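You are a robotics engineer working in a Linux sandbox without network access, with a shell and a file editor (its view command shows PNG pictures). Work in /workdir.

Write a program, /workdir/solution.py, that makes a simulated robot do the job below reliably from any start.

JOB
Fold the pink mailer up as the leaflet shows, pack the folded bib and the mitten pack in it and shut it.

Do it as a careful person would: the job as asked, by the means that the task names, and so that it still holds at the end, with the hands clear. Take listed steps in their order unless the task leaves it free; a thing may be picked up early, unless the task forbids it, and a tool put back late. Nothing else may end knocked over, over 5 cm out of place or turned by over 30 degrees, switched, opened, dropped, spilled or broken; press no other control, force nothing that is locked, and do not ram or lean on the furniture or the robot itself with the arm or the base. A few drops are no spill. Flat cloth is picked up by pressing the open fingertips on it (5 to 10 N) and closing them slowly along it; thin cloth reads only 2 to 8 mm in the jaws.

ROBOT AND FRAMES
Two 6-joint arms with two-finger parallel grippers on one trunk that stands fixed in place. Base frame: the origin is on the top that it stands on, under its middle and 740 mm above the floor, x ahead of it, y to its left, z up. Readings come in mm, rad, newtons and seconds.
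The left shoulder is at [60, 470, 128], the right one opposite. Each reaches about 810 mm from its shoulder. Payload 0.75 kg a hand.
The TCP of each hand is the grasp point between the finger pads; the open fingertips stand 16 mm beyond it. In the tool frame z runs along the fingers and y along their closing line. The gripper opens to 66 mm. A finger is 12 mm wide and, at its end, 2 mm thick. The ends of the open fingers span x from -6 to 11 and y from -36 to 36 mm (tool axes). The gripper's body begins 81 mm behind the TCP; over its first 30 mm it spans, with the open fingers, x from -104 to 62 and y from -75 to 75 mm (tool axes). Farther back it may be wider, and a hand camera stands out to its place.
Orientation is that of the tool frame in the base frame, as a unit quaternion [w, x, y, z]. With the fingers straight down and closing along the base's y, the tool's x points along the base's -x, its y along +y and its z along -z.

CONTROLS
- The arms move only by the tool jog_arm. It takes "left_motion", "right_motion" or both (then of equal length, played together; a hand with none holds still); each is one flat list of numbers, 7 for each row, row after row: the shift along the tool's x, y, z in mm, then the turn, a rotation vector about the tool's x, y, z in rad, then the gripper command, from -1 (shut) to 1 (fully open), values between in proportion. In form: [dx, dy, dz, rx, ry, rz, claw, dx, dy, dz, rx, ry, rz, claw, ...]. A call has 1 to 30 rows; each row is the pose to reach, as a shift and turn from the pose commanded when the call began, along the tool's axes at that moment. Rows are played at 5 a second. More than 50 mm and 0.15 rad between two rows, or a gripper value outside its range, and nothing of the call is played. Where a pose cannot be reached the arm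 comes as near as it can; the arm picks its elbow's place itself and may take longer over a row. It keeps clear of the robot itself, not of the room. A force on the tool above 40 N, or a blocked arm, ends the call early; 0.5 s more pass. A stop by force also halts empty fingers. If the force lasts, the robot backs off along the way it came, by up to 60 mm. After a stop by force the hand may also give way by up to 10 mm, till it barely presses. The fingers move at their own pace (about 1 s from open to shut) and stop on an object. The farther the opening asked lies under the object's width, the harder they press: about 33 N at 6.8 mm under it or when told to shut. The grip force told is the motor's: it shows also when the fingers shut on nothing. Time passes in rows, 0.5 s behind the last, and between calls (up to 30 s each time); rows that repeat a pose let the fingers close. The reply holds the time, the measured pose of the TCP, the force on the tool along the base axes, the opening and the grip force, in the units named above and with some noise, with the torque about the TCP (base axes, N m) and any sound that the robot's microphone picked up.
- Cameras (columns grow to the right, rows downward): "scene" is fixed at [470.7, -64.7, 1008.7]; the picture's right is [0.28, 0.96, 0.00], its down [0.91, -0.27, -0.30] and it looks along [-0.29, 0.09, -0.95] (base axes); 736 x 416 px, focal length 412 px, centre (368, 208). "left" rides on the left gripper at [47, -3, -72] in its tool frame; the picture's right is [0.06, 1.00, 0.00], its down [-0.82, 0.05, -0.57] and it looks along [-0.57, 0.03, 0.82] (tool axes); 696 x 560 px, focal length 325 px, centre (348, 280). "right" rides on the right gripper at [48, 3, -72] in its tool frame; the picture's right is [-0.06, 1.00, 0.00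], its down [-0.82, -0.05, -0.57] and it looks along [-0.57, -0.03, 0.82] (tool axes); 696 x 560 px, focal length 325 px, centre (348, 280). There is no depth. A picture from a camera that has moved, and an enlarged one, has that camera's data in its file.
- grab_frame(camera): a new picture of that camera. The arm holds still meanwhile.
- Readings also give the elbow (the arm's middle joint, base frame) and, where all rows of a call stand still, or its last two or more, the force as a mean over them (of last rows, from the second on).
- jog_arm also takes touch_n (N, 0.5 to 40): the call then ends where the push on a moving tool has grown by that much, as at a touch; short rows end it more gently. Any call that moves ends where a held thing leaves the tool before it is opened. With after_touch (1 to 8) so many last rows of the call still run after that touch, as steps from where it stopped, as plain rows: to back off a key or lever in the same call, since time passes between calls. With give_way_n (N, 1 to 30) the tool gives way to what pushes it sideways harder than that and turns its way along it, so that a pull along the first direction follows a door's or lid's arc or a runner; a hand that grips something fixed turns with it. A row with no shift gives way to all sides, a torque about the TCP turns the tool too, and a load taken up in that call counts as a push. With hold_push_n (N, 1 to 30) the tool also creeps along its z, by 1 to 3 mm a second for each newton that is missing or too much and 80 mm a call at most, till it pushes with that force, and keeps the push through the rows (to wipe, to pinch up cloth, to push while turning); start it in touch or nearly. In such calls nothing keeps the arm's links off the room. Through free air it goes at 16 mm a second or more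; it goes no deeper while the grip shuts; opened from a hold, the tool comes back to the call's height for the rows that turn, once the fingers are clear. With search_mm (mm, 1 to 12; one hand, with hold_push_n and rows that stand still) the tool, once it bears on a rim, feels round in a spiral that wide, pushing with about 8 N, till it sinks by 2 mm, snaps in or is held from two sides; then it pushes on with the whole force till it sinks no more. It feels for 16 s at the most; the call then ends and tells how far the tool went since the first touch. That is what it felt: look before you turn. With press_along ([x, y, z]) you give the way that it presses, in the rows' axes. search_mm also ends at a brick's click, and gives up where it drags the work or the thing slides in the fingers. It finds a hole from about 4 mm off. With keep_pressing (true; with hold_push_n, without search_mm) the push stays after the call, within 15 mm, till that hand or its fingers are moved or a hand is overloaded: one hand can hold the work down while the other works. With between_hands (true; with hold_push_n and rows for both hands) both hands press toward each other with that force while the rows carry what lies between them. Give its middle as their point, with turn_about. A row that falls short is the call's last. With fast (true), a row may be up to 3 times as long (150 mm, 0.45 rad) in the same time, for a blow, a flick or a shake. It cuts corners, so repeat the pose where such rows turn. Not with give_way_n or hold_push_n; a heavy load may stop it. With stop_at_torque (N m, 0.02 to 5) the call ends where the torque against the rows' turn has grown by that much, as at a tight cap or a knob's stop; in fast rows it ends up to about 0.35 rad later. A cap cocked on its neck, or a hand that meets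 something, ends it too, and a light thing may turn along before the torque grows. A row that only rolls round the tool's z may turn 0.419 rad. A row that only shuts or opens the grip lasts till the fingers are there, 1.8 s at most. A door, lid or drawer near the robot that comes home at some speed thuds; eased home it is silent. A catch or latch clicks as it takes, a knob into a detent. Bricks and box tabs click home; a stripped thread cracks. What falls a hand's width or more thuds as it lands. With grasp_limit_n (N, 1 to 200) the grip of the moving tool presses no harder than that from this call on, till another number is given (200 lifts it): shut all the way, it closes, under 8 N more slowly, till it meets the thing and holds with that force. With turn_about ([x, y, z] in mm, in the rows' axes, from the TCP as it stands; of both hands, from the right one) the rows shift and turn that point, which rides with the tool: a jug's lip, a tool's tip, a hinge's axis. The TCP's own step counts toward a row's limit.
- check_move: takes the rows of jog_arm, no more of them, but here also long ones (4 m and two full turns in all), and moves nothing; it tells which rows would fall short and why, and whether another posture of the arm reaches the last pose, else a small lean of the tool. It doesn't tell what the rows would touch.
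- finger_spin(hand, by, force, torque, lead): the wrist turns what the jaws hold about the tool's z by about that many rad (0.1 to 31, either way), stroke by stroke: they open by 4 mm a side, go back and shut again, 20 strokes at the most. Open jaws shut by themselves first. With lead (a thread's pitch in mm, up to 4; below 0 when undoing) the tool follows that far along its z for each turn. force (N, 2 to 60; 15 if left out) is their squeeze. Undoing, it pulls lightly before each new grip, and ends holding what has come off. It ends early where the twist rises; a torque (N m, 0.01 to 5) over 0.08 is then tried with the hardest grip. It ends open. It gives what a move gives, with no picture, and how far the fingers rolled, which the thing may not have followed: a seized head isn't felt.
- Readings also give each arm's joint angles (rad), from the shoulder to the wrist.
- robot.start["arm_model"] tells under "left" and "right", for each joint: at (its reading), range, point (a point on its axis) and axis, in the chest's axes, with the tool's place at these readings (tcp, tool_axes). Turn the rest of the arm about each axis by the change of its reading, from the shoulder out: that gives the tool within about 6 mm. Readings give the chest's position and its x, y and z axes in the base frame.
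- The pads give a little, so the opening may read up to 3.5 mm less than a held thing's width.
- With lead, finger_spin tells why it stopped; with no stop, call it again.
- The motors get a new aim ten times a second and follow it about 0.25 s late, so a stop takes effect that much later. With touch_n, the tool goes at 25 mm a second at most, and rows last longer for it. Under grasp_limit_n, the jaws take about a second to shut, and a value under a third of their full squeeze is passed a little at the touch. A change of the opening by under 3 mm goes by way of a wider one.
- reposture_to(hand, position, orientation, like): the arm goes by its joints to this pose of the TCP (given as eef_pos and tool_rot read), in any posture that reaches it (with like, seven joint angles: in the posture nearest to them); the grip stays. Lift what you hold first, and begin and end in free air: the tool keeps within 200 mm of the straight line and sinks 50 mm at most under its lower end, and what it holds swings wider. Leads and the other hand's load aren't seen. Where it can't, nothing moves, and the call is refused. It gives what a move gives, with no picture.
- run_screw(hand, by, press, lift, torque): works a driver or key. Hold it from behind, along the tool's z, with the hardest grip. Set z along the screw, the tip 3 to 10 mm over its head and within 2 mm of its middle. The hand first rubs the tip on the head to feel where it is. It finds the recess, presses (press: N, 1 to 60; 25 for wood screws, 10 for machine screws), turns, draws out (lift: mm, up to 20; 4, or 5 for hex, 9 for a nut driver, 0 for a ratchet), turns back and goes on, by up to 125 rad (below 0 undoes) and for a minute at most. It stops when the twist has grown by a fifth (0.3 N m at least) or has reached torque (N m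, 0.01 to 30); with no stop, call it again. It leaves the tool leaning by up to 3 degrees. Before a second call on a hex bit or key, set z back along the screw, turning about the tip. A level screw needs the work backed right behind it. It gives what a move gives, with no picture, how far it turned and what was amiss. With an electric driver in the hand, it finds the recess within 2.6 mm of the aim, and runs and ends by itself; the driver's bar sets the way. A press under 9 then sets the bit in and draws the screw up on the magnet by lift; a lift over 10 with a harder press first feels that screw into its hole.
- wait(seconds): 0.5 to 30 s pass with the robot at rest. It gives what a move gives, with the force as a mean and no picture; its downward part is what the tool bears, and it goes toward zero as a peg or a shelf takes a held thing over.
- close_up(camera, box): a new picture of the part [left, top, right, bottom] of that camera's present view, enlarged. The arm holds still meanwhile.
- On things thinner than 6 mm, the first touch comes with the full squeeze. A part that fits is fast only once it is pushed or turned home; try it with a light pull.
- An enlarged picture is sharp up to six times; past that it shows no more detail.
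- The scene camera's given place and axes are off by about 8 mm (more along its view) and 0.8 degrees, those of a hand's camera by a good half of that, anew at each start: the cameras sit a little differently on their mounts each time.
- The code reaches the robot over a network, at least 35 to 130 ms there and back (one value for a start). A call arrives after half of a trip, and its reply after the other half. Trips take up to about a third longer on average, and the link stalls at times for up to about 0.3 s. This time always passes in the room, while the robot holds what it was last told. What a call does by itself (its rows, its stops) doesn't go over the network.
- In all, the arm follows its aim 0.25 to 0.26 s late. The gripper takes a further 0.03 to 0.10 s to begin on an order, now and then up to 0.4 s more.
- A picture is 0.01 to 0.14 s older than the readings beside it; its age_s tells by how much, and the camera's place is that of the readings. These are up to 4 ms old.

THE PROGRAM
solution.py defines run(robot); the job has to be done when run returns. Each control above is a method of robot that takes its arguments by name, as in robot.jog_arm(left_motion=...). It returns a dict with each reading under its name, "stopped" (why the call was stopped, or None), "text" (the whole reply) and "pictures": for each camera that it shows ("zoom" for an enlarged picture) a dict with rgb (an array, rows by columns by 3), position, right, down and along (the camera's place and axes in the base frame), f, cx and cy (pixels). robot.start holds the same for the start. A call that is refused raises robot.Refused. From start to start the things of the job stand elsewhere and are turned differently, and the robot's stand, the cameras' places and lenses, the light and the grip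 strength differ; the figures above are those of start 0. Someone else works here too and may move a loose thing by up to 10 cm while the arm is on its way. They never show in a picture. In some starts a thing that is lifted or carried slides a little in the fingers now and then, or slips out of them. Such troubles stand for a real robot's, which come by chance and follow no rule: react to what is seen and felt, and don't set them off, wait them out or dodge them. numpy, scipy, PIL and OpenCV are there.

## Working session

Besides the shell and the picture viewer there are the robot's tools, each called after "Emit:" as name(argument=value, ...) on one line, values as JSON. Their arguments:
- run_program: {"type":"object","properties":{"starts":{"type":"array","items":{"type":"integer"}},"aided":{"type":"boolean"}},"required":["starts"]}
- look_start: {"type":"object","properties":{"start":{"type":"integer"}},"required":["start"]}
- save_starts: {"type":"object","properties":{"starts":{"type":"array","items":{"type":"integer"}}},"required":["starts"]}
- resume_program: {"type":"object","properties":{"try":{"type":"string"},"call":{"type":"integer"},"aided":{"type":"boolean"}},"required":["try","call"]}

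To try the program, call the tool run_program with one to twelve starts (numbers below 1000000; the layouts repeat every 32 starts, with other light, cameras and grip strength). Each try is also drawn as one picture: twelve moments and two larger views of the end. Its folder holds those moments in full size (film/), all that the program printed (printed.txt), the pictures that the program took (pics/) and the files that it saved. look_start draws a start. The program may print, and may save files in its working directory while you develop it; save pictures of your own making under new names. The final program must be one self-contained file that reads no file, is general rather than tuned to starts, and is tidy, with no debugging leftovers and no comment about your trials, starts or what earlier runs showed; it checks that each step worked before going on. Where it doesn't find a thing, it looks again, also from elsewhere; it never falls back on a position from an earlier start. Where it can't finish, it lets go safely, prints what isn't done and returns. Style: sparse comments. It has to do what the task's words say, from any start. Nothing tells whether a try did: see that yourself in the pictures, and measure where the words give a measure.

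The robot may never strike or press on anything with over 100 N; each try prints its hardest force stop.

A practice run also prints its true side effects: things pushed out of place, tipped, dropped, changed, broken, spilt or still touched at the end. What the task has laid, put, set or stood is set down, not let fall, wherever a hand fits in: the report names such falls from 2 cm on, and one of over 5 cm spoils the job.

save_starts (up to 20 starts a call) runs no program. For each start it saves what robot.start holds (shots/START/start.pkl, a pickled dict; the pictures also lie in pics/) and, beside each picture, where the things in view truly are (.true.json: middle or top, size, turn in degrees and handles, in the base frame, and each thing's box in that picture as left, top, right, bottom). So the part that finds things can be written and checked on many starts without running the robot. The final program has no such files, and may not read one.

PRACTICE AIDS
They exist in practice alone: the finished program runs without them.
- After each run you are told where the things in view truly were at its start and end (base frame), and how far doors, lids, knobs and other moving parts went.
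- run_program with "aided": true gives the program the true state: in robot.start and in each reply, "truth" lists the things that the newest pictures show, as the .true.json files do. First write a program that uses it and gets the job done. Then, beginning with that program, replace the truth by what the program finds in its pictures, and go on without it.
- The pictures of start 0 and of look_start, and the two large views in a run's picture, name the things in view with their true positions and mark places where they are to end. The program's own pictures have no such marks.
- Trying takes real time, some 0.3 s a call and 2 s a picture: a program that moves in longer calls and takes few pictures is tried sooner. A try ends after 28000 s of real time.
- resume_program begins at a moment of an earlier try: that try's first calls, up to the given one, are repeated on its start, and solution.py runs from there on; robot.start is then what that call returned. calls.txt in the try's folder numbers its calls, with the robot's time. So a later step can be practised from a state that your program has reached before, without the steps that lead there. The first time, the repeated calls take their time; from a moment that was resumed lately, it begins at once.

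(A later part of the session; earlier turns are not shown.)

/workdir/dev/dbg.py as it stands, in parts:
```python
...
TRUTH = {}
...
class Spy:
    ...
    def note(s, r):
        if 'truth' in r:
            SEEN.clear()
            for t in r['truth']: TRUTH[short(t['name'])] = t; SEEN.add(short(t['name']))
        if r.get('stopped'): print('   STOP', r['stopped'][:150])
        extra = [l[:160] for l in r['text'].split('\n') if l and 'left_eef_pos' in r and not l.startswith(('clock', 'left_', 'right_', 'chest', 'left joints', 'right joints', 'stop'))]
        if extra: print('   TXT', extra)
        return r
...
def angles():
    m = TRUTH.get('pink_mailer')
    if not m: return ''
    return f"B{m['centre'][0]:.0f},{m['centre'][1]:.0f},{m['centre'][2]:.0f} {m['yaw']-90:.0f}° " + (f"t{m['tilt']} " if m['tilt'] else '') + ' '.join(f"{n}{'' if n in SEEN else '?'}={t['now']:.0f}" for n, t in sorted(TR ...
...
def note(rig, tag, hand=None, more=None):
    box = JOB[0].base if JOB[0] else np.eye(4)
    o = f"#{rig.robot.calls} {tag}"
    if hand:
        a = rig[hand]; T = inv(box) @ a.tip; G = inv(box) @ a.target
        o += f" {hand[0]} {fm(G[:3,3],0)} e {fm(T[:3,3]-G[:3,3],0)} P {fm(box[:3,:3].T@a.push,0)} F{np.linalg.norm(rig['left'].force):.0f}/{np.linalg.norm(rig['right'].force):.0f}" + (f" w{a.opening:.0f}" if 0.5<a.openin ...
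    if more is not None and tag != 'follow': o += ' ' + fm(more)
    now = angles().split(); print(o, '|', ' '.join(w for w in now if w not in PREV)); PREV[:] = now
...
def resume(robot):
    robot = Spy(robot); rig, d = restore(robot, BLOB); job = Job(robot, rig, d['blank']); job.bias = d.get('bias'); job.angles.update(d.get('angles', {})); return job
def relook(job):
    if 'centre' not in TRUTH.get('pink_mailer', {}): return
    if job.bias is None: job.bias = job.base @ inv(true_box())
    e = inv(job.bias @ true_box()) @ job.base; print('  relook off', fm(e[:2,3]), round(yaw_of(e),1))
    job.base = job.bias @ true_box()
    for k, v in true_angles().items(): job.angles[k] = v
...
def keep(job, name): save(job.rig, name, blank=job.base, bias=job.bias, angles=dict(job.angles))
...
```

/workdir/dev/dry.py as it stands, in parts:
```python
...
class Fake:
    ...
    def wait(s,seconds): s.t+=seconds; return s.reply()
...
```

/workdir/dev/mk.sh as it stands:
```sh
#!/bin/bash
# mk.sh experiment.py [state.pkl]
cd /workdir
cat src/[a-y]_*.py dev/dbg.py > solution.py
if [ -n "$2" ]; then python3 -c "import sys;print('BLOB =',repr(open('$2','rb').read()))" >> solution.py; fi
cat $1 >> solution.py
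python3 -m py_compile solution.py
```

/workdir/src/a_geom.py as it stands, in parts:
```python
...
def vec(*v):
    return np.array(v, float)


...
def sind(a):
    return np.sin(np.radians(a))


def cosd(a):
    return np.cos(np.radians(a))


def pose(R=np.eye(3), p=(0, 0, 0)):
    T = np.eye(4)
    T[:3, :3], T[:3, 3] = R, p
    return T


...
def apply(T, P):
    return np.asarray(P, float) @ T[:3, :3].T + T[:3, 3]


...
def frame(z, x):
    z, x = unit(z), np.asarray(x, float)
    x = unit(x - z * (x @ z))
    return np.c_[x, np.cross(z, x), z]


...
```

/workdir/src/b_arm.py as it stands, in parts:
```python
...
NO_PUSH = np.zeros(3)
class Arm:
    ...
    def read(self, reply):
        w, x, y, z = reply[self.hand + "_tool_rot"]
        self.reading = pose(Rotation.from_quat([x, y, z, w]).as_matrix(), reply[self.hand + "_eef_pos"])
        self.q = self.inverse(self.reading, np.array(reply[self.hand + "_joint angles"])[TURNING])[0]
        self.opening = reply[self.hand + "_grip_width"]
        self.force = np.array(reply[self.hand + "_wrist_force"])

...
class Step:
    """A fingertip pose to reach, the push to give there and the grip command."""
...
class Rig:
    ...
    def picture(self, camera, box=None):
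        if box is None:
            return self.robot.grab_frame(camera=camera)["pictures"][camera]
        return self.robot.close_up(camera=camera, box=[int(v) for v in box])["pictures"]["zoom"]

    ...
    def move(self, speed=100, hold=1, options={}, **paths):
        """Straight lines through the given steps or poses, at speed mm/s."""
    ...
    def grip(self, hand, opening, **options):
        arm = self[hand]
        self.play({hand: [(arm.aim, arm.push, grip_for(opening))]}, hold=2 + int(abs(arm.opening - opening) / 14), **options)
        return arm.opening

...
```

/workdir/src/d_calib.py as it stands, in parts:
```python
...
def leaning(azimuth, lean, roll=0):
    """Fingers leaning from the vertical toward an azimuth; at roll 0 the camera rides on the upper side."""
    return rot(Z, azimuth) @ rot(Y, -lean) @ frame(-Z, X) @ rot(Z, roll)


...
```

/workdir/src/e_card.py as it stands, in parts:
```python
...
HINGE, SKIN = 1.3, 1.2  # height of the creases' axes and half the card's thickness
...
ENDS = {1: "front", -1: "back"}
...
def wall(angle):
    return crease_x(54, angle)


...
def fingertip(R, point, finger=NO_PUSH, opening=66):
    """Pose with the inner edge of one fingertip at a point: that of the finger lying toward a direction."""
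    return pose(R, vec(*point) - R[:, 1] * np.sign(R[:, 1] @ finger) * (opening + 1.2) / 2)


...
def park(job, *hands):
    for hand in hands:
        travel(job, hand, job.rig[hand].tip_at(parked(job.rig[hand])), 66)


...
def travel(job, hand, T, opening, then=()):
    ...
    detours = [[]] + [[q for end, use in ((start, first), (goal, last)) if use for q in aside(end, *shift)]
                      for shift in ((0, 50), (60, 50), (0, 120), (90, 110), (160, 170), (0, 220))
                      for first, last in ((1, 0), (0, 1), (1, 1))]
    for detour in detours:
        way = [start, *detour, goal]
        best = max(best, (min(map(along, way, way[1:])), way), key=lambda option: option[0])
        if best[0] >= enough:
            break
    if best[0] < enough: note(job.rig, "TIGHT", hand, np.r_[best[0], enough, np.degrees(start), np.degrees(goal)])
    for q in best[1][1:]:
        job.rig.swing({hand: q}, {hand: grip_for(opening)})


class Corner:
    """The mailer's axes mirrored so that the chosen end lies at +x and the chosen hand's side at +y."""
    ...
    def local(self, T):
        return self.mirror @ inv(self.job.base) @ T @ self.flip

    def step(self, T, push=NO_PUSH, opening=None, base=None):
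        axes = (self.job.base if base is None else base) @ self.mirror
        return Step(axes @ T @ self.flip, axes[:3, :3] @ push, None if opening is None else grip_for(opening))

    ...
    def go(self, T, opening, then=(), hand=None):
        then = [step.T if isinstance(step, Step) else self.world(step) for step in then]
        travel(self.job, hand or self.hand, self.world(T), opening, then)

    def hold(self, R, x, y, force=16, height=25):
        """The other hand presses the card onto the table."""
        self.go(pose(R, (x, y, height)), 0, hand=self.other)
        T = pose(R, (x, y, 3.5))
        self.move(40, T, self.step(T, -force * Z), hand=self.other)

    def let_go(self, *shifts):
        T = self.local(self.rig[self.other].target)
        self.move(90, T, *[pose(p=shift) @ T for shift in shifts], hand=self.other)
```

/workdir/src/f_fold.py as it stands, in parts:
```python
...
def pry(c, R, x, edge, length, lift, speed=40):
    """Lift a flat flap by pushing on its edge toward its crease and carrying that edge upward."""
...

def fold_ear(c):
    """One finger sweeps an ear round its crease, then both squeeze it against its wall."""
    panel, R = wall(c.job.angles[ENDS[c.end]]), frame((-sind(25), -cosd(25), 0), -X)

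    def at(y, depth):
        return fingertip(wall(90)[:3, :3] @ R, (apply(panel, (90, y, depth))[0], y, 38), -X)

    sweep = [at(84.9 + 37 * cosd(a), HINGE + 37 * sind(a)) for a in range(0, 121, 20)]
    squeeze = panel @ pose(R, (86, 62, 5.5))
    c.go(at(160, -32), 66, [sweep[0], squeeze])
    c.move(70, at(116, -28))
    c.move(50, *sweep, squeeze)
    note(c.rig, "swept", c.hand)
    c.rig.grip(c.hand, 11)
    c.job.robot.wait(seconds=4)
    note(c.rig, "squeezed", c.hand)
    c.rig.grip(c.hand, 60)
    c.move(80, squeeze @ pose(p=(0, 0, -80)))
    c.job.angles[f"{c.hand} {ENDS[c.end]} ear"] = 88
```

Emit:
resume_program(try="031_start4", call=129, aided=true)

```text
start 4: the program ran to its end; ended at 491 s after 51 calls; force stops 0; side effects: none; picture: runs/032_start4/film.png
truly, at the start (base frame, mm): pink mailer middle [192.0, -13.0, 2.0], turned 92.0 degrees; folded bib middle [209.0, -343.0, 9.0], turned 83.0 degrees; pink mailer inside top [188.0, -13.0, 3.0], turned 92.0 degrees; mitten pack middle [263.0, 398.0, 9.0], turned 37.0 degrees; pink mailer left front ear middle [280.0, -119.0, 2.0], turned to -0.0 degrees (shut 90.0, open 0.0); pink mailer front wall middle [277.0, -10.0, 2.0], turned to 0.0 degrees (shut 90.0, open 0.0); pink mailer left outer wall middle [197.0, -133.0, 2.0], turned to -0.0 degrees (shut 90.0, open 0.0); pink mailer left wall top middle [198.0, -168.0, 2.0], turned to 0.0 degrees (shut 90.0, open 0.0); pink mailer left inner wall middle [199.0, -202.0, 2.0], turned to 0.0 degrees (shut 90.0, open 0.0); pink mailer right front ear middle [272.0, 99.0, 2.0], turned to -0.0 degrees (shut 90.0, open 0.0); pink mailer right wall top middle [186.0, 141.0, 2.0], turned to 0.0 degrees (shut 90.0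, open 0.0); pink mailer right outer wall middle [188.0, 107.0, 2.0], turned to -0.0 degrees (shut 90.0, open 0.0); pink mailer right inner wall middle [185.0, 176.0, 2.0], turned to 0.0 degrees (shut 90.0, open 0.0); pink mailer left back ear middle [112.0, -125.0, 2.0], turned to 0.0 degrees (shut 90.0, open 0.0); pink mailer back wall middle [107.0, -17.0, 2.0], turned to -0.0 degrees (shut 90.0, open 0.0); pink mailer right back ear middle [104.0, 92.0, 2.0], turned to 0.0 degrees (shut 90.0, open 0.0)
truly, at the end (base frame, mm): pink mailer middle [200.0, -2.0, 2.0], turned 73.0 degrees; folded bib middle [209.0, -343.0, 9.0], turned 83.0 degrees; pink mailer inside top [196.0, -1.0, 3.0], turned 73.0 degrees; mitten pack middle [263.0, 398.0, 9.0], turned 37.0 degrees; pink mailer right inner wall middle [254.0, 179.0, 2.0], turned to 0.0 degrees (shut 90.0, open 0.0); pink mailer right lid wing middle [141.0, 120.0, 111.0], turned to 0.8 degrees (shut 90.0, open 0.0); pink mailer right wall top middle [244.0, 146.0, 2.0], turned to 0.4 degrees (shut 90.0, open 0.0); pink mailer left front ear middle [222.0, -122.0, 32.0], turned to 9.0 degrees (shut 90.0, open 0.0); pink mailer left inner wall middle [146.0, -183.0, 2.0], turned to 0.0 degrees (shut 90.0, open 0.0); pink mailer left wall top middle [156.0, -150.0, 2.0], turned to 0.8 degrees (shut 90.0, open 0.0); pink mailer right outer wall middle [234.0, 113.0, 2.0], turned to 0.0 degrees (shut 90.0, open 0.0); pink mailer right back ear middle [185.0, 90.0, 38.0], turned to 92.5 degrees (shut 90.0, open 0.0); pink mailer left outer wall middle [166.0, -117.0, 2.0], turned to 0.0 degrees (shut 90.0, open 0.0); pink mailer right front ear middle [258.0, 67.0, 35.0], turned to 95.1 degrees (shut 90.0, open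 0.0); pink mailer left lid wing middle [84.0, -72.0, 111.0], turned to 1.3 degrees (shut 90.0, open 0.0); pink mailer left back ear middle [137.0, -70.0, 38.0], turned to 93.3 degrees (shut 90.0, open 0.0)
truly, parts that move: pink mailer left front ear turns from 90 (shut) to 0 (open) degrees: -0 at the start, -20.5 to 23 on the way, 9 at the end; pink mailer front wall turns from 90 (shut) to 0 (open) degrees: 0 at the start, 0 to 145.7 on the way, 79.7 at the end; pink mailer left outer wall turns from 90 (shut) to 0 (open) degrees: -0 at the start, -0.8 to 0.3 on the way, 0 at the end; pink mailer left wall top turns from 90 (shut) to 0 (open) degrees: 0 at the start, 0 to 0.9 on the way, 0.8 at the end; pink mailer left inner wall turns from 90 (shut) to 0 (open) degrees: 0 at the start, 0 to 0 on the way, 0 at the end; pink mailer right front ear turns from 90 (shut) to 0 (open) degrees: -0 at the start, -27.1 to 161.9 on the way, 95.1 at the end; pink mailer right wall top turns from 90 (shut) to 0 (open) degrees: 0 at the start, 0 to 0.5 on the way, 0.4 at the end; pink mailer right outer wall turns from 90 (shut) to 0 (open) degrees: -0 at the start, -0 to 2.5 on the way, 0 at the end
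   TXT ['taken']
  relook off 3.3,-1.5 2.0
  relook off 0.0,0.0 -0.0
#5 flip r 130,-160,38 e -2,2,0 P 0,0,0 F15/2 0.6,-0.3,-0.3,0.8,1.4,0.1 | B209,-3,2 -9° Lback_ear=-10 Lfront_ear=-8 Rback_ear=-2 Rfront_ear=4 Router=0 Rtop=0 back=79 front=84
#8 swept r 53,-62,34 e 27,-14,-3 P 0,0,0 F24/24 w64 | B206,3,2 -12° Lfront_ear=23 Ltop=1 Rfront_ear=3 front=97
#10 squeezed r 53,-62,34 e 6,-2,-1 P 0,0,0 F23/4 w11 | Lfront_ear=17 front=96
#12 done | B199,1,2 -17° Lfront_ear=9 back=78 front=84
  relook off 10.7,-0.9 8.0
#17 swept r -56,-62,33 e 1,-2,-2 P 0,0,0 F20/5 | Lback_ear=126 back=83
#19 squeezed r -56,-62,33 e -1,-1,-1 P 0,0,0 F21/3 w11 | Lback_ear=161 Llid_wing=1 back=76
#21 done | Lback_ear=93 back=74
  relook off 0.0,0.0 -0.0
#25 flip r 205,-351,228 e 1,0,0 P 0,0,0 F3/5 0.6,0.1,0.3,0.8,-1.1,-0.7 | B201,-1,2 back?=74 front?=84
  relook off -2.5,1.3 -0.0
#32 swept l 53,62,34 e 1,2,0 P 0,0,0 F5/15 | B200,-1,2 Llid_wing?=1 Rfront_ear=125 back=74 front=85
#34 squeezed l 53,62,34 e 0,-1,1 P 0,0,0 F4/15 w12 | B200,-2,2 Rfront_ear=162 front=84
#36 done | Rfront_ear=95 front=80
  relook off 0.7,1.2 -0.0
#38 flip l -123,159,160 e 0,-1,1 P 0,0,0 F3/15 0.2,0.1,-0.2,1.5,1.1,-1.3 | Llid_wing=1
#42 swept l -59,62,33 e 2,1,0 P 0,0,0 F4/15 | Llid_wing?=1 Ltop?=1 Rback_ear=126 back=80
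#44 squeezed l -59,62,33 e -1,0,-1 P 0,0,0 F3/15 w11 | Rback_ear=162 Rlid_wing=1 back=73
#46 done | Rback_ear=92 back=71
  relook off 0.0,0.0 -0.0
#48 flip l -24,413,227 e 1,0,0 P 0,0,0 F2/3 w60 0.2,0.3,0.4,-0.6,-1.3,0.0 | Llid_wing=1
#51 end | Ltop=1 back?=71 front?=80
  relook off 0.0,0.0 -0.0
saved a4 at call 51
```

```bash
cd /workdir; python3 - <<'E'
s=open('src/f_fold.py').read()
s=s[:s.index('def fold_ear')]+'''def fold_ear(c):
    """One finger sweeps an ear round its crease, then both squeeze it against its wall."""
    panel, R = wall(min(82, c.job.angles[ENDS[c.end]])), frame((-sind(25), -cosd(25), 0), -X)

    def at(y, depth):
        return fingertip(wall(90)[:3, :3] @ R, (apply(panel, (90, y, depth))[0], y, 37), -X)

    def straddle(opening):
        return wall(87) @ pose(R, (86, 62, opening / 2 + 0.5))

    sweep = [at(*point) for point in ((124, -24), (123, 0), (117, 13), (108, 23), (96, 30), (84, 32), (70, 30))]
    c.go(at(160, -30), 66, [sweep[0], straddle(12)])
    c.move(70, sweep[0])
    for T in sweep[1:]:
        c.move(50, T); note(c.rig, "sweep", c.hand)
    c.move(50, straddle(12))
    c.rig.grip(c.hand, 12)
    c.job.robot.wait(seconds=4)
    note(c.rig, "squeezed", c.hand)
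    c.rig.grip(c.hand, 42)
    c.move(50, straddle(44), straddle(44) @ pose(p=(0, 0, -35)))
    c.move(90, straddle(44) @ pose(p=(0, 0, -85)))
    c.job.angles[f"{c.hand} {ENDS[c.end]} ear"] = 90


def raise_side(c):
    R = leaning(-90, 20, 90)

    def at(y, z):
        return fingertip(R, (0, y, z), -Z)

    c.go(at(235, 25), 66)
    c.move(40, at(229, 7), at(227, 1.5), c.step(at(227, 1.5), -2 * Z))
    c.move(15, c.step(at(218, 1.5), vec(0, -5, -2)))
    note(c.rig, "pry", c.hand)
    for a in (10, 20, 35, 50, 65, 80, 95):
        out = vec(0, cosd(a), sind(a))
        c.move(50, c.step(at(*(vec(0, 88.3, HINGE) + np.interp(a, (35, 80), (128, 112)) * out)[1:]), -np.interp(a, (35, 80), (4, 0)) * out))
        note(c.rig, f"side{a}", c.hand)
    c.job.robot.wait(seconds=3)
    c.move(70, at(120, 112), at(165, 112), at(200, 130))
    note(c.rig, "off", c.hand)
'''
open('src/f_fold.py','w').write(s)
E
cat > dev/e23.py <<'E'
def run(robot):
    job=resume(robot); rig=job.rig; rig.picture('scene'); relook(job)
    for hand in ('right','left'):
        c=Corner(job,hand,1)
        c.hold(leaning(100,20,-90),10,-24,13); relook(job)
        for end in (1,-1):
            fold_ear(Corner(job,hand,end)); note(rig,'done'); relook(job)
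        if hand=='right': c.let_go((0,0,80)); park(job,'left','right')
    keep(job,'a4')
    raise_side(c)
    rig.picture('scene'); note(rig,'end'); relook(job); keep(job,'a5')
E
dev/mk.sh dev/e23.py runs/031_start4/a3.pkl; LIM=6 python3 dev/dry.py
```

```text
dry ok 77 moves 157 s
#22 swing ['right']  limit j3 3
#23 swing ['right']  limit j3 6
#32 move ['right'] Llid_wing/f+:-7 lid/f+:3
#34 move ['right'] Llid_wing/f+:3
#35 move ['right'] Llid_wing/f+:-4 lid/f+:3
#41 swing ['right'] front/f-:5
#70 move ['left'] Rlid_wing/f-:-7 lid/f-:3
#72 move ['left'] Rlid_wing/f-:3
#73 move ['left'] Rlid_wing/f-:-4 lid/f-:3
#86 move ['left'] hand/f-tip:4
```

Emit:
resume_program(try="031_start4", call=129, aided=true)

```text
start 4: the program ran to its end; ended at 525 s after 89 calls; force stops 0; side effects: gift box is still touched; picture: runs/033_start4/film.png
truly, at the start (base frame, mm): pink mailer middle [192.0, -13.0, 2.0], turned 92.0 degrees; folded bib middle [209.0, -343.0, 9.0], turned 83.0 degrees; pink mailer inside top [188.0, -13.0, 3.0], turned 92.0 degrees; mitten pack middle [263.0, 398.0, 9.0], turned 37.0 degrees; pink mailer left front ear middle [280.0, -119.0, 2.0], turned to -0.0 degrees (shut 90.0, open 0.0); pink mailer front wall middle [277.0, -10.0, 2.0], turned to 0.0 degrees (shut 90.0, open 0.0); pink mailer left outer wall middle [197.0, -133.0, 2.0], turned to -0.0 degrees (shut 90.0, open 0.0); pink mailer left wall top middle [198.0, -168.0, 2.0], turned to 0.0 degrees (shut 90.0, open 0.0); pink mailer left inner wall middle [199.0, -202.0, 2.0], turned to 0.0 degrees (shut 90.0, open 0.0); pink mailer right front ear middle [272.0, 99.0, 2.0], turned to -0.0 degrees (shut 90.0, open 0.0); pink mailer right wall top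 middle [186.0, 141.0, 2.0], turned to 0.0 degrees (shut 90.0, open 0.0); pink mailer right outer wall middle [188.0, 107.0, 2.0], turned to -0.0 degrees (shut 90.0, open 0.0); pink mailer right inner wall middle [185.0, 176.0, 2.0], turned to 0.0 degrees (shut 90.0, open 0.0); pink mailer left back ear middle [112.0, -125.0, 2.0], turned to 0.0 degrees (shut 90.0, open 0.0); pink mailer back wall middle [107.0, -17.0, 2.0], turned to -0.0 degrees (shut 90.0, open 0.0); pink mailer right back ear middle [104.0, 92.0, 2.0], turned to 0.0 degrees (shut 90.0, open 0.0)
truly, at the end (base frame, mm): pink mailer middle [179.0, 0.0, 2.0], turned 82.0 degrees; folded bib middle [209.0, -343.0, 9.0], turned 83.0 degrees; pink mailer inside top [175.0, 1.0, 3.0], turned 82.0 degrees; mitten pack middle [263.0, 398.0, 9.0], turned 37.0 degrees; pink mailer front wall middle [235.0, -8.0, 33.0], turned to 84.2 degrees (shut 90.0, open 0.0); pink mailer left back ear middle [133.0, -78.0, 34.0], turned to 92.0 degrees (shut 90.0, open 0.0); pink mailer back wall middle [122.0, 9.0, 33.0], turned to 83.8 degrees (shut 90.0, open 0.0); pink mailer left outer wall middle [161.0, -118.0, 2.0], turned to 0.3 degrees (shut 90.0, open 0.0); pink mailer right lid wing middle [127.0, 109.0, 116.0], turned to 1.2 degrees (shut 90.0, open 0.0); pink mailer right back ear middle [157.0, 88.0, 34.0], turned to 92.9 degrees (shut 90.0, open 0.0); pink mailer lid middle [112.0, 10.0, 116.0], turned to -0.8 degrees (shut 90.0, open 0.0); pink mailer left lid wing middle [98.0, -89.0, 116.0], turned to 1.1 degrees (shut 90.0, open 0.0); pink mailer right front ear middle [244.0, 100.0, 32.0], turned to 16.1 degrees (shut 90.0, open 0.0); pink mailer right outer wall middle [196.0, 119.0, 2.0],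 turned to 0.2 degrees (shut 90.0, open 0.0); pink mailer right inner wall middle [206.0, 188.0, 2.0], turned to 0.5 degrees (shut 90.0, open 0.0); pink mailer right wall top middle [201.0, 154.0, 2.0], turned to 0.4 degrees (shut 90.0, open 0.0)
truly, parts that move: pink mailer left front ear turns from 90 (shut) to 0 (open) degrees: -0 at the start, -7.5 to 22.7 on the way, 9.7 at the end; pink mailer front wall turns from 90 (shut) to 0 (open) degrees: 0 at the start, 0 to 99.1 on the way, 84.2 at the end; pink mailer left outer wall turns from 90 (shut) to 0 (open) degrees: -0 at the start, -1.4 to 0.4 on the way, 0.3 at the end; pink mailer left wall top turns from 90 (shut) to 0 (open) degrees: 0 at the start, 0 to 1.4 on the way, 0.9 at the end; pink mailer left inner wall turns from 90 (shut) to 0 (open) degrees: 0 at the start, 0 to 0 on the way, 0 at the end; pink mailer right front ear turns from 90 (shut) to 0 (open) degrees: -0 at the start, -0 to 44 on the way, 16.1 at the end; pink mailer right wall top turns from 90 (shut) to 0 (open) degrees: 0 at the start, 0 to 0.9 on the way, 0.4 at the end; pink mailer right outer wall turns from 90 (shut) to 0 (open) degrees: -0 at the start, -0.5 to 0.7 on the way, 0.2 at the end
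k=87
#32 squeezed r -50,-62,34 e 0,0,-1 P 0,0,0 F18/3 w11 | Lback_ear=158 Llid_wing=1 back=86
#35 done | B195,1,2 Lback_ear=92 back=84 lid?=-1
  relook off -0.9,-0.3 0.0
#39 flip r 226,-338,228 e 0,1,0 P 0,0,0 F2/5 0.8,0.1,0.3,0.9,-1.0,-0.7 | B197,0,2 Lback_ear?=92 back?=83 front?=84
  relook off -1.3,0.6 0.0
#46 sweep l 94,123,37 e 1,1,1 P 0,0,0 F6/15 | B196,0,2 Lback_ear=92 Rback_ear?=-2 Rfront_ear=8 back=83 front=84 lid=-1
#47 sweep l 81,117,37 e 3,1,1 P 0,0,0 F6/15 | Llid_wing?=1 Rback_ear=-2 Rfront_ear=22 front=86
#48 sweep l 71,108,37 e 4,4,1 P 0,0,0 F7/16 | Rfront_ear=36 front=88
#49 sweep l 64,96,37 e 8,9,1 P 0,0,0 F7/16 | Rfront_ear=44 front=94
#50 sweep l 62,84,37 e 14,16,1 P 0,0,0 F10/16 | 
#51 sweep l 64,70,37 e 16,17,1 P 0,0,0 F12/17 | B192,-1,2 -18° Llid_wing=1 Rback_ear?=-2 Rfront_ear=43 back=81
#54 squeezed l 50,62,34 e 7,5,2 P 0,0,0 F4/19 w11 | B190,-2,2 -17° Llid_wing?=1 Rback_ear=-2 Rfront_ear=21 Rtop=0 front=97 lid=-0
#57 done | B177,1,2 -8° Llid_wing=1 Rback_ear?=-2 Rfront_ear=16 Rtop=1 front=84
  relook off 19.0,1.7 -12.0
#59 flip l -120,159,159 e -2,-1,0 P 0,0,0 F3/17 0.0,0.4,-0.3,1.1,0.4,-1.3 | Rback_ear=-2 Rtop?=1
#63 sweep l -94,123,37 e -1,1,-1 P 0,0,0 F4/17 | Llid_wing?=1 Rback_ear=7 Rfront_ear?=16 Rtop=1
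#64 sweep l -82,117,37 e -2,1,-1 P 0,0,0 F5/15 | Rback_ear=23 back=83
#65 sweep l -72,108,37 e -2,2,-1 P 0,0,0 F5/16 | Rback_ear=39 back=87
#66 sweep l -65,96,37 e -3,3,-2 P 0,0,0 F6/18 | Ltop?=1 Rback_ear=63 Rfront_ear=16 back=91
#67 sweep l -63,84,37 e -2,2,-2 P 0,0,0 F6/16 | Rback_ear=96
#68 sweep l -65,70,37 e 0,2,-1 P 0,0,0 F5/16 | Ltop=1 Rback_ear=125 back=86
#71 squeezed l -50,62,34 e 2,1,-1 P 0,0,0 F5/17 w12 | B178,1,2 Rback_ear=159 Rlid_wing=1 back=88
#74 done | Rback_ear=93 back=84 lid?=-1
  relook off -1.0,-0.1 -0.0
saved a4 at call 74
#75 flip l 4,205,84 e 1,0,0 P 0,0,0 F3/16 w42 0.0,0.2,0.1,-1.3,-1.1,0.0 | lid=-1
#79 pry l 0,186,13 e -1,1,-1 P 0,-5,-2 F12/18 | Rlid_wing?=1
#80 side10 l 0,183,35 e -1,-5,2 P 0,-4,-1 F3/17 | B178,0,2 Rinner=0 Rlid_wing=1 lid?=-1
#81 side20 l 0,177,57 e -1,-5,2 P 0,-4,-1 F3/17 | 
#82 side35 l 0,162,86 e -2,-4,0 P 0,-3,-2 F4/17 | 
#83 side50 l 0,136,107 e -1,-2,-1 P 0,-2,-2 F4/17 | 
#84 side65 l 0,106,119 e -1,0,-1 P 0,-1,-1 F3/16 | Rinner?=0 lid=-1
#85 side80 l 0,76,123 e 1,0,0 P 0,0,0 F4/17 | B179,0,2
#86 side95 l 0,47,124 e 0,0,0 P 0,0,0 F6/17 | Llid_wing=1
#88 off l 0,168,141 e 0,0,0 P 0,0,0 F5/18 | 
#89 end | Lback_ear?=92 Rinner=0
  relook off -1.1,0.9 -0.0
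saved a5 at call 89
```

```bash
cd /workdir; python3 - <<'E'
s=open('src/f_fold.py').read()
s=s[:s.index('def fold_ear')]+'''def fold_ear(c):
    """One finger sweeps an ear round its crease, then both squeeze it against its wall."""
    panel, R = wall(min(84, c.job.angles[ENDS[c.end]])), frame((-sind(27), -cosd(27), 0), -X)

    def at(y, depth):
        return fingertip(wall(90)[:3, :3] @ R, (apply(panel, (79, y, depth))[0], y, 26), -X)

    def straddle(opening):
        return wall(87) @ pose(R, (84, 64, opening / 2 + 0.5))

    # Pushed low and far out, or else the wall gives way and jams the ear on the table.
    sweep = [c.step(at(86.5 + 41 * cosd(a), 41 * sind(a) - 1), -vec(cosd(a), sind(a), 0) * a / 40) for a in range(15, 121, 15)]
    c.go(at(160, -28), 66, [at(123, -24), straddle(11)])
    c.move(70, at(123, -24), at(125, -4))
    for T in sweep[1::2]:
        c.move(35, sweep[sweep.index(T) - 1], T); note(c.rig, "sweep", c.hand)
    c.move(50, straddle(11))
    c.rig.grip(c.hand, 11)
    c.job.robot.wait(seconds=4)
    note(c.rig, "squeezed", c.hand)
    c.rig.grip(c.hand, 42)
    c.move(50, straddle(44), straddle(44) @ pose(p=(0, 0, -35)))
    c.move(90, straddle(44) @ pose(p=(0, 0, -85)))
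    c.job.angles[f"{c.hand} {ENDS[c.end]} ear"] = 90


def raise_side(c):
    R = leaning(-90, 20, 90)

    def at(y, z):
        return fingertip(R, (0, y, z), -Z)

    c.go(at(235, 25), 66)
    c.move(40, at(229, 7), at(227, 1.5), c.step(at(227, 1.5), -2 * Z))
    c.move(15, c.step(at(219.7, 1.5), vec(0, -5, -2)), c.step(at(219.7, 1.5), vec(0, -11, -2)))
    note(c.rig, "pry", c.hand)
    start = c.local(c.rig[c.hand].tip)[1, 3] - at(0, 0)[1, 3] - 88.3
    for a in (8, 20, 35, 50, 65, 80, 95):
        out = vec(0, cosd(a), sind(a))
        c.move(50, c.step(at(*(vec(0, 88.3, HINGE) + np.interp(a, (35, 80), (start, 112)) * out)[1:]), -np.interp(a, (20, 65), (8, 0)) * out))
        note(c.rig, f"side{a}", c.hand)
    c.job.robot.wait(seconds=3)
    c.move(70, at(120, 112), at(165, 112), at(200, 130))
    note(c.rig, "off", c.hand)
'''
open('src/f_fold.py','w').write(s)
E
dev/mk.sh dev/e23.py runs/031_start4/a3.pkl; LIM=6 python3 dev/dry.py
```

```text
dry ok 68 moves 153 s
#19 swing ['right'] Llid_wing/f+tip:5 limit j3 3
#20 swing ['right']  limit j3 6
#25 move ['right'] Llid_wing/bracket:5
#27 move ['right'] Llid_wing/f+:-7 lid/f+:4
#29 move ['right'] Llid_wing/f+:4
#30 move ['right'] Llid_wing/f+:-5 lid/f+:4
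#36 swing ['right'] front/f-:5
#59 move ['left'] Rlid_wing/bracket:5
#61 move ['left'] Rlid_wing/f-:-7 lid/f-:4
#63 move ['left'] Rlid_wing/f-:4
#64 move ['left'] Rlid_wing/f-:-5 lid/f-:4
#77 move ['left'] hand/f-tip:4
```

Emit:
resume_program(try="031_start4", call=129, aided=true)

```text
start 4: the program crashed; ended at 423 s after 36 calls; force stops 1, the hardest at 44 N; side effects: gift box front is still touched; picture: runs/034_start4/film.png
truly, at the start (base frame, mm): pink mailer middle [192.0, -13.0, 2.0], turned 92.0 degrees; folded bib middle [209.0, -343.0, 9.0], turned 83.0 degrees; pink mailer inside top [188.0, -13.0, 3.0], turned 92.0 degrees; mitten pack middle [263.0, 398.0, 9.0], turned 37.0 degrees; pink mailer left front ear middle [280.0, -119.0, 2.0], turned to -0.0 degrees (shut 90.0, open 0.0); pink mailer front wall middle [277.0, -10.0, 2.0], turned to 0.0 degrees (shut 90.0, open 0.0); pink mailer left outer wall middle [197.0, -133.0, 2.0], turned to -0.0 degrees (shut 90.0, open 0.0); pink mailer left wall top middle [198.0, -168.0, 2.0], turned to 0.0 degrees (shut 90.0, open 0.0); pink mailer left inner wall middle [199.0, -202.0, 2.0], turned to 0.0 degrees (shut 90.0, open 0.0); pink mailer right front ear middle [272.0, 99.0, 2.0], turned to -0.0 degrees (shut 90.0, open 0.0); pink mailer right wall top middle [186.0, 141.0, 2.0], turned to 0.0 degrees (shut 90.0, open 0.0); pink mailer right outer wall middle [188.0, 107.0, 2.0], turned to -0.0 degrees (shut 90.0, open 0.0); pink mailer right inner wall middle [185.0, 176.0, 2.0], turned to 0.0 degrees (shut 90.0, open 0.0); pink mailer left back ear middle [112.0, -125.0, 2.0], turned to 0.0 degrees (shut 90.0, open 0.0); pink mailer back wall middle [107.0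, -17.0, 2.0], turned to -0.0 degrees (shut 90.0, open 0.0); pink mailer right back ear middle [104.0, 92.0, 2.0], turned to 0.0 degrees (shut 90.0, open 0.0)
truly, at the end (base frame, mm): pink mailer middle [194.0, 65.0, 2.0], turned 79.0 degrees; folded bib middle [209.0, -343.0, 9.0], turned 83.0 degrees; pink mailer inside top [190.0, 66.0, 3.0], turned 79.0 degrees; mitten pack middle [263.0, 398.0, 9.0], turned 37.0 degrees; pink mailer left front ear middle [207.0, -22.0, 31.0], turned to 94.4 degrees (shut 90.0, open 0.0); pink mailer front wall middle [246.0, 55.0, 33.0], turned to 92.3 degrees (shut 90.0, open 0.0); pink mailer left back ear middle [145.0, -11.0, 34.0], turned to 93.3 degrees (shut 90.0, open 0.0); pink mailer left outer wall middle [172.0, -53.0, 2.0], turned to 0.3 degrees (shut 90.0, open 0.0); pink mailer left wall top middle [165.0, -87.0, 2.0], turned to 0.2 degrees (shut 90.0, open 0.0); pink mailer left lid wing middle [107.0, -21.0, 116.0], turned to 1.3 degrees (shut 90.0, open 0.0); pink mailer back wall middle [137.0, 76.0, 33.0], turned to 82.5 degrees (shut 90.0, open 0.0); pink mailer left inner wall middle [159.0, -121.0, 2.0], turned to 0.0 degrees (shut 90.0, open 0.0); pink mailer lid middle [125.0, 78.0, 116.0], turned to -0.7 degrees (shut 90.0, open 0.0); pink mailer right front ear middle [264.0, 163.0, 32.0], turned to 3.4 degrees (shut 90.0, open 0.0); pink mailer tuck flap middle [114.0, 80.0, 195.0], turned to 0.0 degrees (shut 90.0, open 0.0); pink mailer right outer wall middle [216.0, 183.0, 2.0], turned to 0.2 degrees (shut 90.0, open 0.0)
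truly, parts that move: pink mailer left front ear turns from 90 (shut) to 0 (open) degrees: -0 at the start, -7.5 to 160.9 on the way, 94.4 at the end; pink mailer front wall turns from 90 (shut) to 0 (open) degrees: 0 at the start, 0 to 92.6 on the way, 92.3 at the end; pink mailer left outer wall turns from 90 (shut) to 0 (open) degrees: -0 at the start, -0 to 0.3 on the way, 0.3 at the end; pink mailer left wall top turns from 90 (shut) to 0 (open) degrees: 0 at the start, 0 to 0.2 on the way, 0.2 at the end; pink mailer left inner wall turns from 90 (shut) to 0 (open) degrees: 0 at the start, 0 to 0 on the way, 0 at the end; pink mailer right front ear turns from 90 (shut) to 0 (open) degrees: -0 at the start, -0 to 3.5 on the way, 3.4 at the end; pink mailer right wall top turns from 90 (shut) to 0 (open) degrees: 0 at the start, 0 to 0.5 on the way, 0.4 at the end; pink mailer right outer wall turns from 90 (shut) to 0 (open) degrees: -0 at the start, -0 to 0.5 on the way, 0.2 at the end
   TXT ['taken']
  relook off 3.3,-1.5 2.0
  relook off 0.2,-1.0 -0.0
#5 flip r 125,-161,26 e -1,1,0 P 0,0,0 F14/2 0.0,-0.1,-0.5,0.2,0.9,0.3 | B209,-2,2 -9° Lback_ear?=-10 Lfront_ear=-8 Rback_ear=-2 Rfront_ear=4 Rtop=0 back=79 front=84
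#8 sweep r 72,-122,26 e 1,0,0 P -1,0,0 F13/7 | Lback_ear=-10 Lfront_ear=26 front=90
#9 sweep r 57,-107,26 e -2,-1,0 P -1,1,0 F14/5 | Lfront_ear=58 front=91
#10 sweep r 52,-87,26 e -1,0,1 P 0,2,0 F14/4 | Lfront_ear=93 front=88
#11 sweep r 57,-66,26 e 2,0,2 P 1,3,0 F14/6 | Lfront_ear=128 front=85
#14 squeezed r 51,-64,32 e -1,1,1 P 0,0,0 F15/2 w11 | Lfront_ear=161 front=88
#17 done | B208,-2,2 -10° Lfront_ear=94 Rfront_ear=3 front=84
  relook off 1.0,0.2 1.0
#21 sweep r -75,-122,26 e 0,-2,-1 P 1,0,0 F15/5 | Lback_ear=22 back=90
#22 sweep r -60,-107,26 e 1,-1,-1 P 1,1,0 F15/5 | Lback_ear=54 back=91
#23 sweep r -55,-87,26 e 0,1,1 P 0,2,0 F15/5 | B209,-2,2 Lback_ear=92 back=86
#24 sweep r -60,-66,26 e -3,1,1 P -1,3,0 F15/6 | B208,-2,2 Lback_ear=132 back=83
#27 squeezed r -51,-64,32 e 1,0,1 P 0,0,0 F16/1 w10 | B209,-2,2 Lback_ear=159 Llid_wing=1 back=86
#30 done | -9° Lback_ear=93 back=84 lid?=-1
  relook off -1.0,-0.2 -1.0
#33 flip r 146,-378,227 e 1,0,0 P 0,0,0 F2/3 w42 0.3,0.3,0.3,-0.1,-1.1,-0.1 | back?=83 front?=84
   STOP stopped in row 3 (right hand): the force on the tool passed its limit at 44 N (the readings are from after the stop); the commanded pose is now the me
Traceback (most recent call last):
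  File "solution.py", line 1024, in run
    c.hold(leaning(100,20,-90),10,-24,13); relook(job)
    ~~~~~~^^^^^^^^^^^^^^^^^^^^^^^^^^^^^^^
  File "solution.py", line 795, in hold
    self.move(40, T, self.step(T, -force * Z), hand=self.other)
    ~~~~~~~~~^^^^^^^^^^^^^^^^^^^^^^^^^^^^^^^^^^^^^^^^^^^^^^^^^^
  File "solution.py", line 785, in move
    raise Failed("a hand met something")
<run_path>.Failed: a hand met something
```

```bash
cd /workdir; python3 - <<'E'
s=open('src/e_card.py').read()
s=s.replace('''        self.go(pose(R, (x, y, height)), 0, hand=self.other)
        T = pose(R, (x, y, 3.5))
        self.move(40, T, self.step(T, -force * Z), hand=self.other)

    def let_go(self, *shifts):
        T = self.local(self.rig[self.other].target)
        self.move(90, T, *[pose(p=shift) @ T for shift in shifts], hand=self.other)''','''        T = pose(R, (x, y, 3.5))
        self.go(T @ pose(p=(0, 0, -height)), 0, [T], hand=self.other)
        self.move(110, T @ pose(p=(0, 0, -14)), hand=self.other)
        self.move(40, T, self.step(T, -force * Z), hand=self.other)

    def let_go(self, height=25):
        T = self.local(self.rig[self.other].target)
        self.move(110, T, T @ pose(p=(0, 0, -height)), hand=self.other)''')
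s=s.replace('''if best[0] < enough: note(job.rig, "TIGHT"''','''if best[0] < max(enough, 8): note(job.rig, "TIGHT"''')
open('src/e_card.py','w').write(s)
E
cat > dev/e23.py <<'E'
def run(robot):
    job=resume(robot); rig=job.rig; rig.picture('scene'); relook(job)
    for hand in ('right','left'):
        c=Corner(job,hand,1)
        c.hold(leaning(100,20,-90),8,-22,13,95); relook(job)
        for end in (1,-1):
            fold_ear(Corner(job,hand,end)); note(rig,'done'); relook(job)
        if hand=='right': c.let_go(95); park(job,'left','right')
    keep(job,'a4')
    raise_side(c)
    rig.picture('scene'); note(rig,'end'); relook(job); keep(job,'a5')
E
sed -i 's/    for T in sweep\[1::2\]:/    c.move(35, *sweep)/; /c.move(35, sweep\[sweep.index/d' src/f_fold.py
dev/mk.sh dev/e23.py runs/031_start4/a3.pkl; LIM=6 python3 dev/dry.py 1 | grep -E "TIGHT|^#.*(move|swing)|dry"
```

```text
dry ok 57 moves 143 s
#5 TIGHT r 127,-383,230 e -2,-3,-2 P 0,0,0 F0/0 7.8,5.8,15.1,-21.7,108.2,2.3,93.7,15.9,23.0,14.8,142.5,-70.2,-53.6,24.1 | 
#15 TIGHT r 36,-140,71 e 1,-2,1 P 0,0,0 F0/0 w42 7.8,5.8,39.4,-2.1,151.5,-60.7,-44.7,33.7,94.7,3.9,166.3,15.0,-54.0,-1.5 | 
#32 TIGHT l 33,412,230 e -2,2,-1 P 0,0,0 F0/0 7.8,5.8,15.8,-22.2,108.7,1.8,92.2,15.5,23.7,23.7,123.5,90.1,57.1,-143.3 | 
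#42 TIGHT l 36,140,71 e 1,2,2 P 0,0,0 F0/0 w42 7.8,5.8,32.6,8.0,137.0,94.8,52.9,-137.3,57.1,4.3,166.6,-41.1,-57.3,6.0 | 
#16 swing ['right'] Llid_wing/f+tip:5 limit j3 3
#17 swing ['right']  limit j3 6
#19 move ['right'] Llid_wing/bracket:5
#21 move ['right'] Llid_wing/f+:-7 lid/f+:4
#23 move ['right'] Llid_wing/f+:4
#24 move ['right'] Llid_wing/f+:-5 lid/f+:4
#48 move ['left'] Rlid_wing/bracket:5
#50 move ['left'] Rlid_wing/f-:-7 lid/f-:4
#52 move ['left'] Rlid_wing/f-:4
#53 move ['left'] Rlid_wing/f-:-5 lid/f-:4
#66 move ['left'] hand/f-tip:1 hand/f-:5
```

```bash
cd /workdir; sed -i 's/    c.go(at(160, -28), 66, \[at(123, -24), straddle(11)\])/    c.go(at(123, -24) @ pose(p=(0, 0, -32)), 66, [at(123, -24), straddle(11)])/' src/f_fold.py
dev/mk.sh dev/e23.py runs/031_start4/a3.pkl; LIM=4 python3 dev/dry.py 1 | grep -E "TIGHT|^#.*(move|swing)|dry"
```

```text
dry ok 57 moves 143 s
#16 swing ['right']  limit j3 6
#21 move ['right'] Llid_wing/f+:-7
#23 move ['right'] Llid_wing/f+:4
#24 move ['right'] Llid_wing/f+:-5
#50 move ['left'] Rlid_wing/f-:-7
#52 move ['left'] Rlid_wing/f-:4
#53 move ['left'] Rlid_wing/f-:-5
#66 move ['left'] hand/f-tip:1
```

Emit:
resume_program(try="031_start4", call=129, aided=true)

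```text
start 4: the program ran to its end; ended at 510 s after 69 calls; force stops 0; side effects: gift box is still touched; picture: runs/035_start4/film.png
truly, at the start (base frame, mm): pink mailer middle [192.0, -13.0, 2.0], turned 92.0 degrees; folded bib middle [209.0, -343.0, 9.0], turned 83.0 degrees; pink mailer inside top [188.0, -13.0, 3.0], turned 92.0 degrees; mitten pack middle [263.0, 398.0, 9.0], turned 37.0 degrees; pink mailer left front ear middle [280.0, -119.0, 2.0], turned to -0.0 degrees (shut 90.0, open 0.0); pink mailer front wall middle [277.0, -10.0, 2.0], turned to 0.0 degrees (shut 90.0, open 0.0); pink mailer left outer wall middle [197.0, -133.0, 2.0], turned to -0.0 degrees (shut 90.0, open 0.0); pink mailer left wall top middle [198.0, -168.0, 2.0], turned to 0.0 degrees (shut 90.0, open 0.0); pink mailer left inner wall middle [199.0, -202.0, 2.0], turned to 0.0 degrees (shut 90.0, open 0.0); pink mailer right front ear middle [272.0, 99.0, 2.0], turned to -0.0 degrees (shut 90.0, open 0.0); pink mailer right wall top middle [186.0, 141.0, 2.0], turned to 0.0 degrees (shut 90.0, open 0.0); pink mailer right outer wall middle [188.0, 107.0, 2.0], turned to -0.0 degrees (shut 90.0, open 0.0); pink mailer right inner wall middle [185.0, 176.0, 2.0], turned to 0.0 degrees (shut 90.0, open 0.0); pink mailer left back ear middle [112.0, -125.0, 2.0], turned to 0.0 degrees (shut 90.0, open 0.0); pink mailer back wall middle [107.0, -17.0, 2.0], turned to -0.0 degrees (shut 90.0, open 0.0); pink mailer right back ear middle [104.0, 92.0, 2.0], turned to 0.0 degrees (shut 90.0, open 0.0)
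truly, at the end (base frame, mm): pink mailer middle [208.0, -4.0, 2.0], turned 81.0 degrees; folded bib middle [209.0, -343.0, 9.0], turned 83.0 degrees; pink mailer inside top [204.0, -4.0, 3.0], turned 81.0 degrees; mitten pack middle [263.0, 398.0, 9.0], turned 37.0 degrees; pink mailer front wall middle [264.0, -13.0, 33.0], turned to 84.5 degrees (shut 90.0, open 0.0); pink mailer left front ear middle [227.0, -92.0, 34.0], turned to 93.9 degrees (shut 90.0, open 0.0); pink mailer left back ear middle [161.0, -81.0, 34.0], turned to 92.9 degrees (shut 90.0, open 0.0); pink mailer back wall middle [151.0, 5.0, 33.0], turned to 83.8 degrees (shut 90.0, open 0.0); pink mailer left outer wall middle [188.0, -123.0, 2.0], turned to 0.1 degrees (shut 90.0, open 0.0); pink mailer right lid wing middle [158.0, 105.0, 116.0], turned to 1.2 degrees (shut 90.0, open 0.0); pink mailer right front ear middle [254.0, 73.0, 34.0], turned to 94.0 degrees (shut 90.0, open 0.0); pink mailer right back ear middle [188.0, 83.0, 34.0], turned to 93.9 degrees (shut 90.0, open 0.0); pink mailer lid middle [142.0, 7.0, 116.0], turned to -0.6 degrees (shut 90.0, open 0.0); pink mailer left lid wing middle [126.0, -92.0, 116.0], turned to 1.2 degrees (shut 90.0, open 0.0); pink mailer right outer wall middle [227.0, 114.0, 2.0], turned to 0.0 degrees (shut 90.0, open 0.0); pink mailer right inner wall middle [238.0, 182.0, 2.0], turned to -0.0 degrees (shut 90.0, open 0.0)
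truly, parts that move: pink mailer left front ear turns from 90 (shut) to 0 (open) degrees: -0 at the start, -7.5 to 160.4 on the way, 93.9 at the end; pink mailer front wall turns from 90 (shut) to 0 (open) degrees: 0 at the start, 0 to 88.2 on the way, 84.5 at the end; pink mailer left outer wall turns from 90 (shut) to 0 (open) degrees: -0 at the start, -0 to 0.1 on the way, 0.1 at the end; pink mailer left wall top turns from 90 (shut) to 0 (open) degrees: 0 at the start, 0 to 0.2 on the way, 0.2 at the end; pink mailer left inner wall turns from 90 (shut) to 0 (open) degrees: 0 at the start, 0 to 0 on the way, 0 at the end; pink mailer right front ear turns from 90 (shut) to 0 (open) degrees: -0 at the start, -0 to 161.7 on the way, 94 at the end; pink mailer right wall top turns from 90 (shut) to 0 (open) degrees: 0 at the start, -0.1 to 0.5 on the way, -0.1 at the end; pink mailer right outer wall turns from 90 (shut) to 0 (open) degrees: -0 at the start, -0 to 0.5 on the way, 0 at the end
   TXT ['taken']
  relook off 3.3,-1.5 2.0
  relook off 0.0,0.0 -0.0
#5 flip r 121,-152,40 e 0,1,0 P 0,0,0 F15/2 0.1,-0.3,-0.3,1.0,1.3,-0.2 | B209,-3,2 -9° Lback_ear?=-10 Lfront_ear=-8 Rback_ear=-2 Rfront_ear=4 Router=0 Rtop=0 back=79 front=84
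#11 squeezed r 51,-64,32 e -1,1,2 P 0,0,0 F14/2 w11 | Lback_ear=-10 Lfront_ear=160 front=88
#14 done | B208,-3,2 -10° Lfront_ear=94 Rfront_ear=3 front=84
  relook off 1.0,0.2 1.0
#22 squeezed r -51,-64,32 e 1,-1,0 P 0,0,0 F14/1 w11 | Lback_ear=159 Llid_wing=1 back=88
#25 done | B209,-3,2 -9° Lback_ear=93 back=84 lid=-0
  relook off -1.0,-0.2 -1.0
#28 flip r 145,-377,227 e 0,0,0 P 0,0,0 F4/4 w42 0.4,-0.1,0.7,0.0,-1.5,-0.2 | B208,-3,2 back?=84 front?=84 lid?=-0
  relook off 1.0,0.2 -0.0
#39 squeezed l 51,64,32 e 1,-2,3 P 0,0,0 F6/14 w11 | Llid_wing?=1 Rfront_ear=162 back=83 front=88 lid=-0
#42 done | Rfront_ear=94 front=85 lid?=-0
  relook off 0.0,0.0 -0.0
#44 flip l -111,150,163 e 1,0,0 P 0,0,0 F4/15 -0.3,0.3,-0.3,0.9,0.4,-1.1 | Llid_wing=1 lid=-0
#51 squeezed l -51,64,32 e -2,-2,3 P 0,0,0 F0/15 w11 | Llid_wing?=1 Rback_ear=162 Rlid_wing=1 back=85
#54 done | Rback_ear=94 back=84 front=84 lid=-1
  relook off 0.0,0.0 -0.0
saved a4 at call 54
#55 flip l 4,206,84 e 1,0,0 P 0,0,0 F3/13 w42 0.0,0.0,0.4,-1.1,-1.6,0.0 | 
#59 pry l 0,188,13 e -1,-2,-1 P 0,-11,-2 F14/18 | B208,-4,2 Rlid_wing?=1
#60 side8 l 0,185,31 e -3,-11,4 P 0,-8,-1 F3/16 | Rlid_wing=1
#61 side20 l 0,179,57 e -4,-11,4 P 0,-8,-3 F3/16 | 
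#62 side35 l 0,163,87 e -3,-6,0 P 0,-4,-3 F4/17 | 
#63 side50 l 0,136,108 e -1,-2,-1 P 0,-2,-2 F4/15 | 
#64 side65 l 0,107,120 e 0,0,0 P 0,0,0 F5/15 | 
#65 side80 l 0,76,123 e 0,0,0 P 0,0,0 F5/15 | 
#66 side95 l 0,47,124 e 0,0,-1 P 0,0,0 F6/16 | Llid_wing=1
#68 off l 0,168,141 e 0,0,1 P 0,0,0 F6/15 | 
#69 end | Lback_ear?=93
  relook off -0.2,1.0 -0.0
saved a5 at call 69
```

```bash
cd /workdir; python3 - <<'E'
s=open('src/f_fold.py').read()
s=s[:s.index('def raise_side')]+'''def raise_side(c):
    """Slide a finger under the pried-up side wall and crease it against the ears."""
    def at(y, z, lean):
        return fingertip(leaning(-90, lean, 90), (8, y, z), -Z)

    arc = [c.step(at(89.5 + 52 * cosd(a), HINGE + 52 * sind(a), np.interp(a, (30, 90), (60, 25))),
                  vec(0, -sind(a), cosd(a)) * a / 28) for a in range(30, 91, 15)]
    c.go(at(238, 20, 60), 66, [at(200, 4, 60), *arc])
    c.move(50, at(232, 6, 60), c.step(at(230, 2.5, 60), -Z))
    c.move(45, c.step(at(205, 2.5, 60), -Z), at(185, 12, 60))
    note(c.rig, "under", c.hand)
    c.move(45, *arc)
    c.job.robot.wait(seconds=4)
    note(c.rig, "raised", c.hand)
    c.move(70, *[Step(step.T) for step in arc[:0:-1]], at(132, 34, 50), at(132, 34, 50) @ pose(p=(0, 0, -95)))
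    c.job.angles[c.hand + " outer"] = 52
    note(c.rig, "off", c.hand)


def roll_side(c):
    """One finger rolls the inner wall over the ears while the other backs the outer wall."""
    def at(y, z, lean, opening=66, push=NO_PUSH):
        return c.step(fingertip(leaning(-90, lean, 90), (10, y, z), -Y, opening), push, opening)

    over = [at(166, 84, 32), at(140, 92, 32), at(112, 102, 32), at(84, 102, 32), at(58, 90, 32), at(45, 78, 31),
            at(41, 65, 30, push=-2 * Z)]
    down = [at(41, 56, 25, 56, -2 * Z), at(44, 46, 19, 50, -2 * Z), at(49, 37, 14, 43, -2 * Z), at(55, 31, 10, 36, -2 * Z),
            at(62, 27, 7, 29, -Z), at(69, 25, 4, 21), at(75, 24, 2, 15), at(80, 24, 0, 8)]
    c.go(c.local(at(190, 100, 32).T), 66, over + down)
    for step in over + down:
        c.move(45, step); note(c.rig, "roll", c.hand)
    c.move(30, at(80, 24, 0, 8, -8 * Z))
    note(c.rig, "seated", c.hand)
    c.move(30, at(80, 24, 0, 8))
    c.rig.grip(c.hand, 30)
    c.move(80, at(70, 100, 0, 30))
    note(c.rig, "off", c.hand)
'''
open('src/f_fold.py','w').write(s)
E
cat > dev/e24.py <<'E'
def run(robot):
    job=resume(robot); rig=job.rig; rig.picture('scene'); relook(job)
    c=Corner(job,'left',1)
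    pry(c,leaning(-90,20,90),0,219.7,65,32); note(rig,'off'); job.angles['left top']=job.angles['left inner']=9; relook(job)
    if TRUTH['Rinner']['now']+TRUTH['Rtop']['now']<5: return
    raise_side(c); relook(job); keep(job,'a5')
    roll_side(c)
    rig.picture('left'); rig.picture('scene'); note(rig,'end'); relook(job); keep(job,'a6')
E
dev/mk.sh dev/e24.py runs/035_start4/a4.pkl; LIM=6 python3 dev/dry.py 1 | grep -E "TIGHT|^#.*(move|swing)|dry|rror|Fail"; grep -n -B1 -A1 reposture runs/035_start4/calls.txt | tail -4
```

```text
dry ok 32 moves 64 s
#24 move ['left'] Rinner/rail:-4
#25 move ['left'] Rinner/rail:-5
#26 move ['left'] Rinner/rail:-5
#27 move ['left'] Rinner/rail:-6
#28 move ['left'] Rinner/rail:-4
#29 move ['left'] Rinner/rail:-3
#30 move ['left'] Rinner/rail:-1 hand/rail:2
#31 move ['left'] Rinner/rail:1 hand/rail:2
#32 move ['left'] hand/rail:1 Rinner/rail:4
#33 move ['left'] hand/rail:1 Rinner/rail:4
#34 move ['left'] hand/rail:1 Rinner/rail:4
#35 move ['left'] hand/rail:1 Rinner/rail:4
--
183-183 481.7 s jog_arm
184:184 485.2 s reposture_to
185-185 486.6 s jog_arm
```

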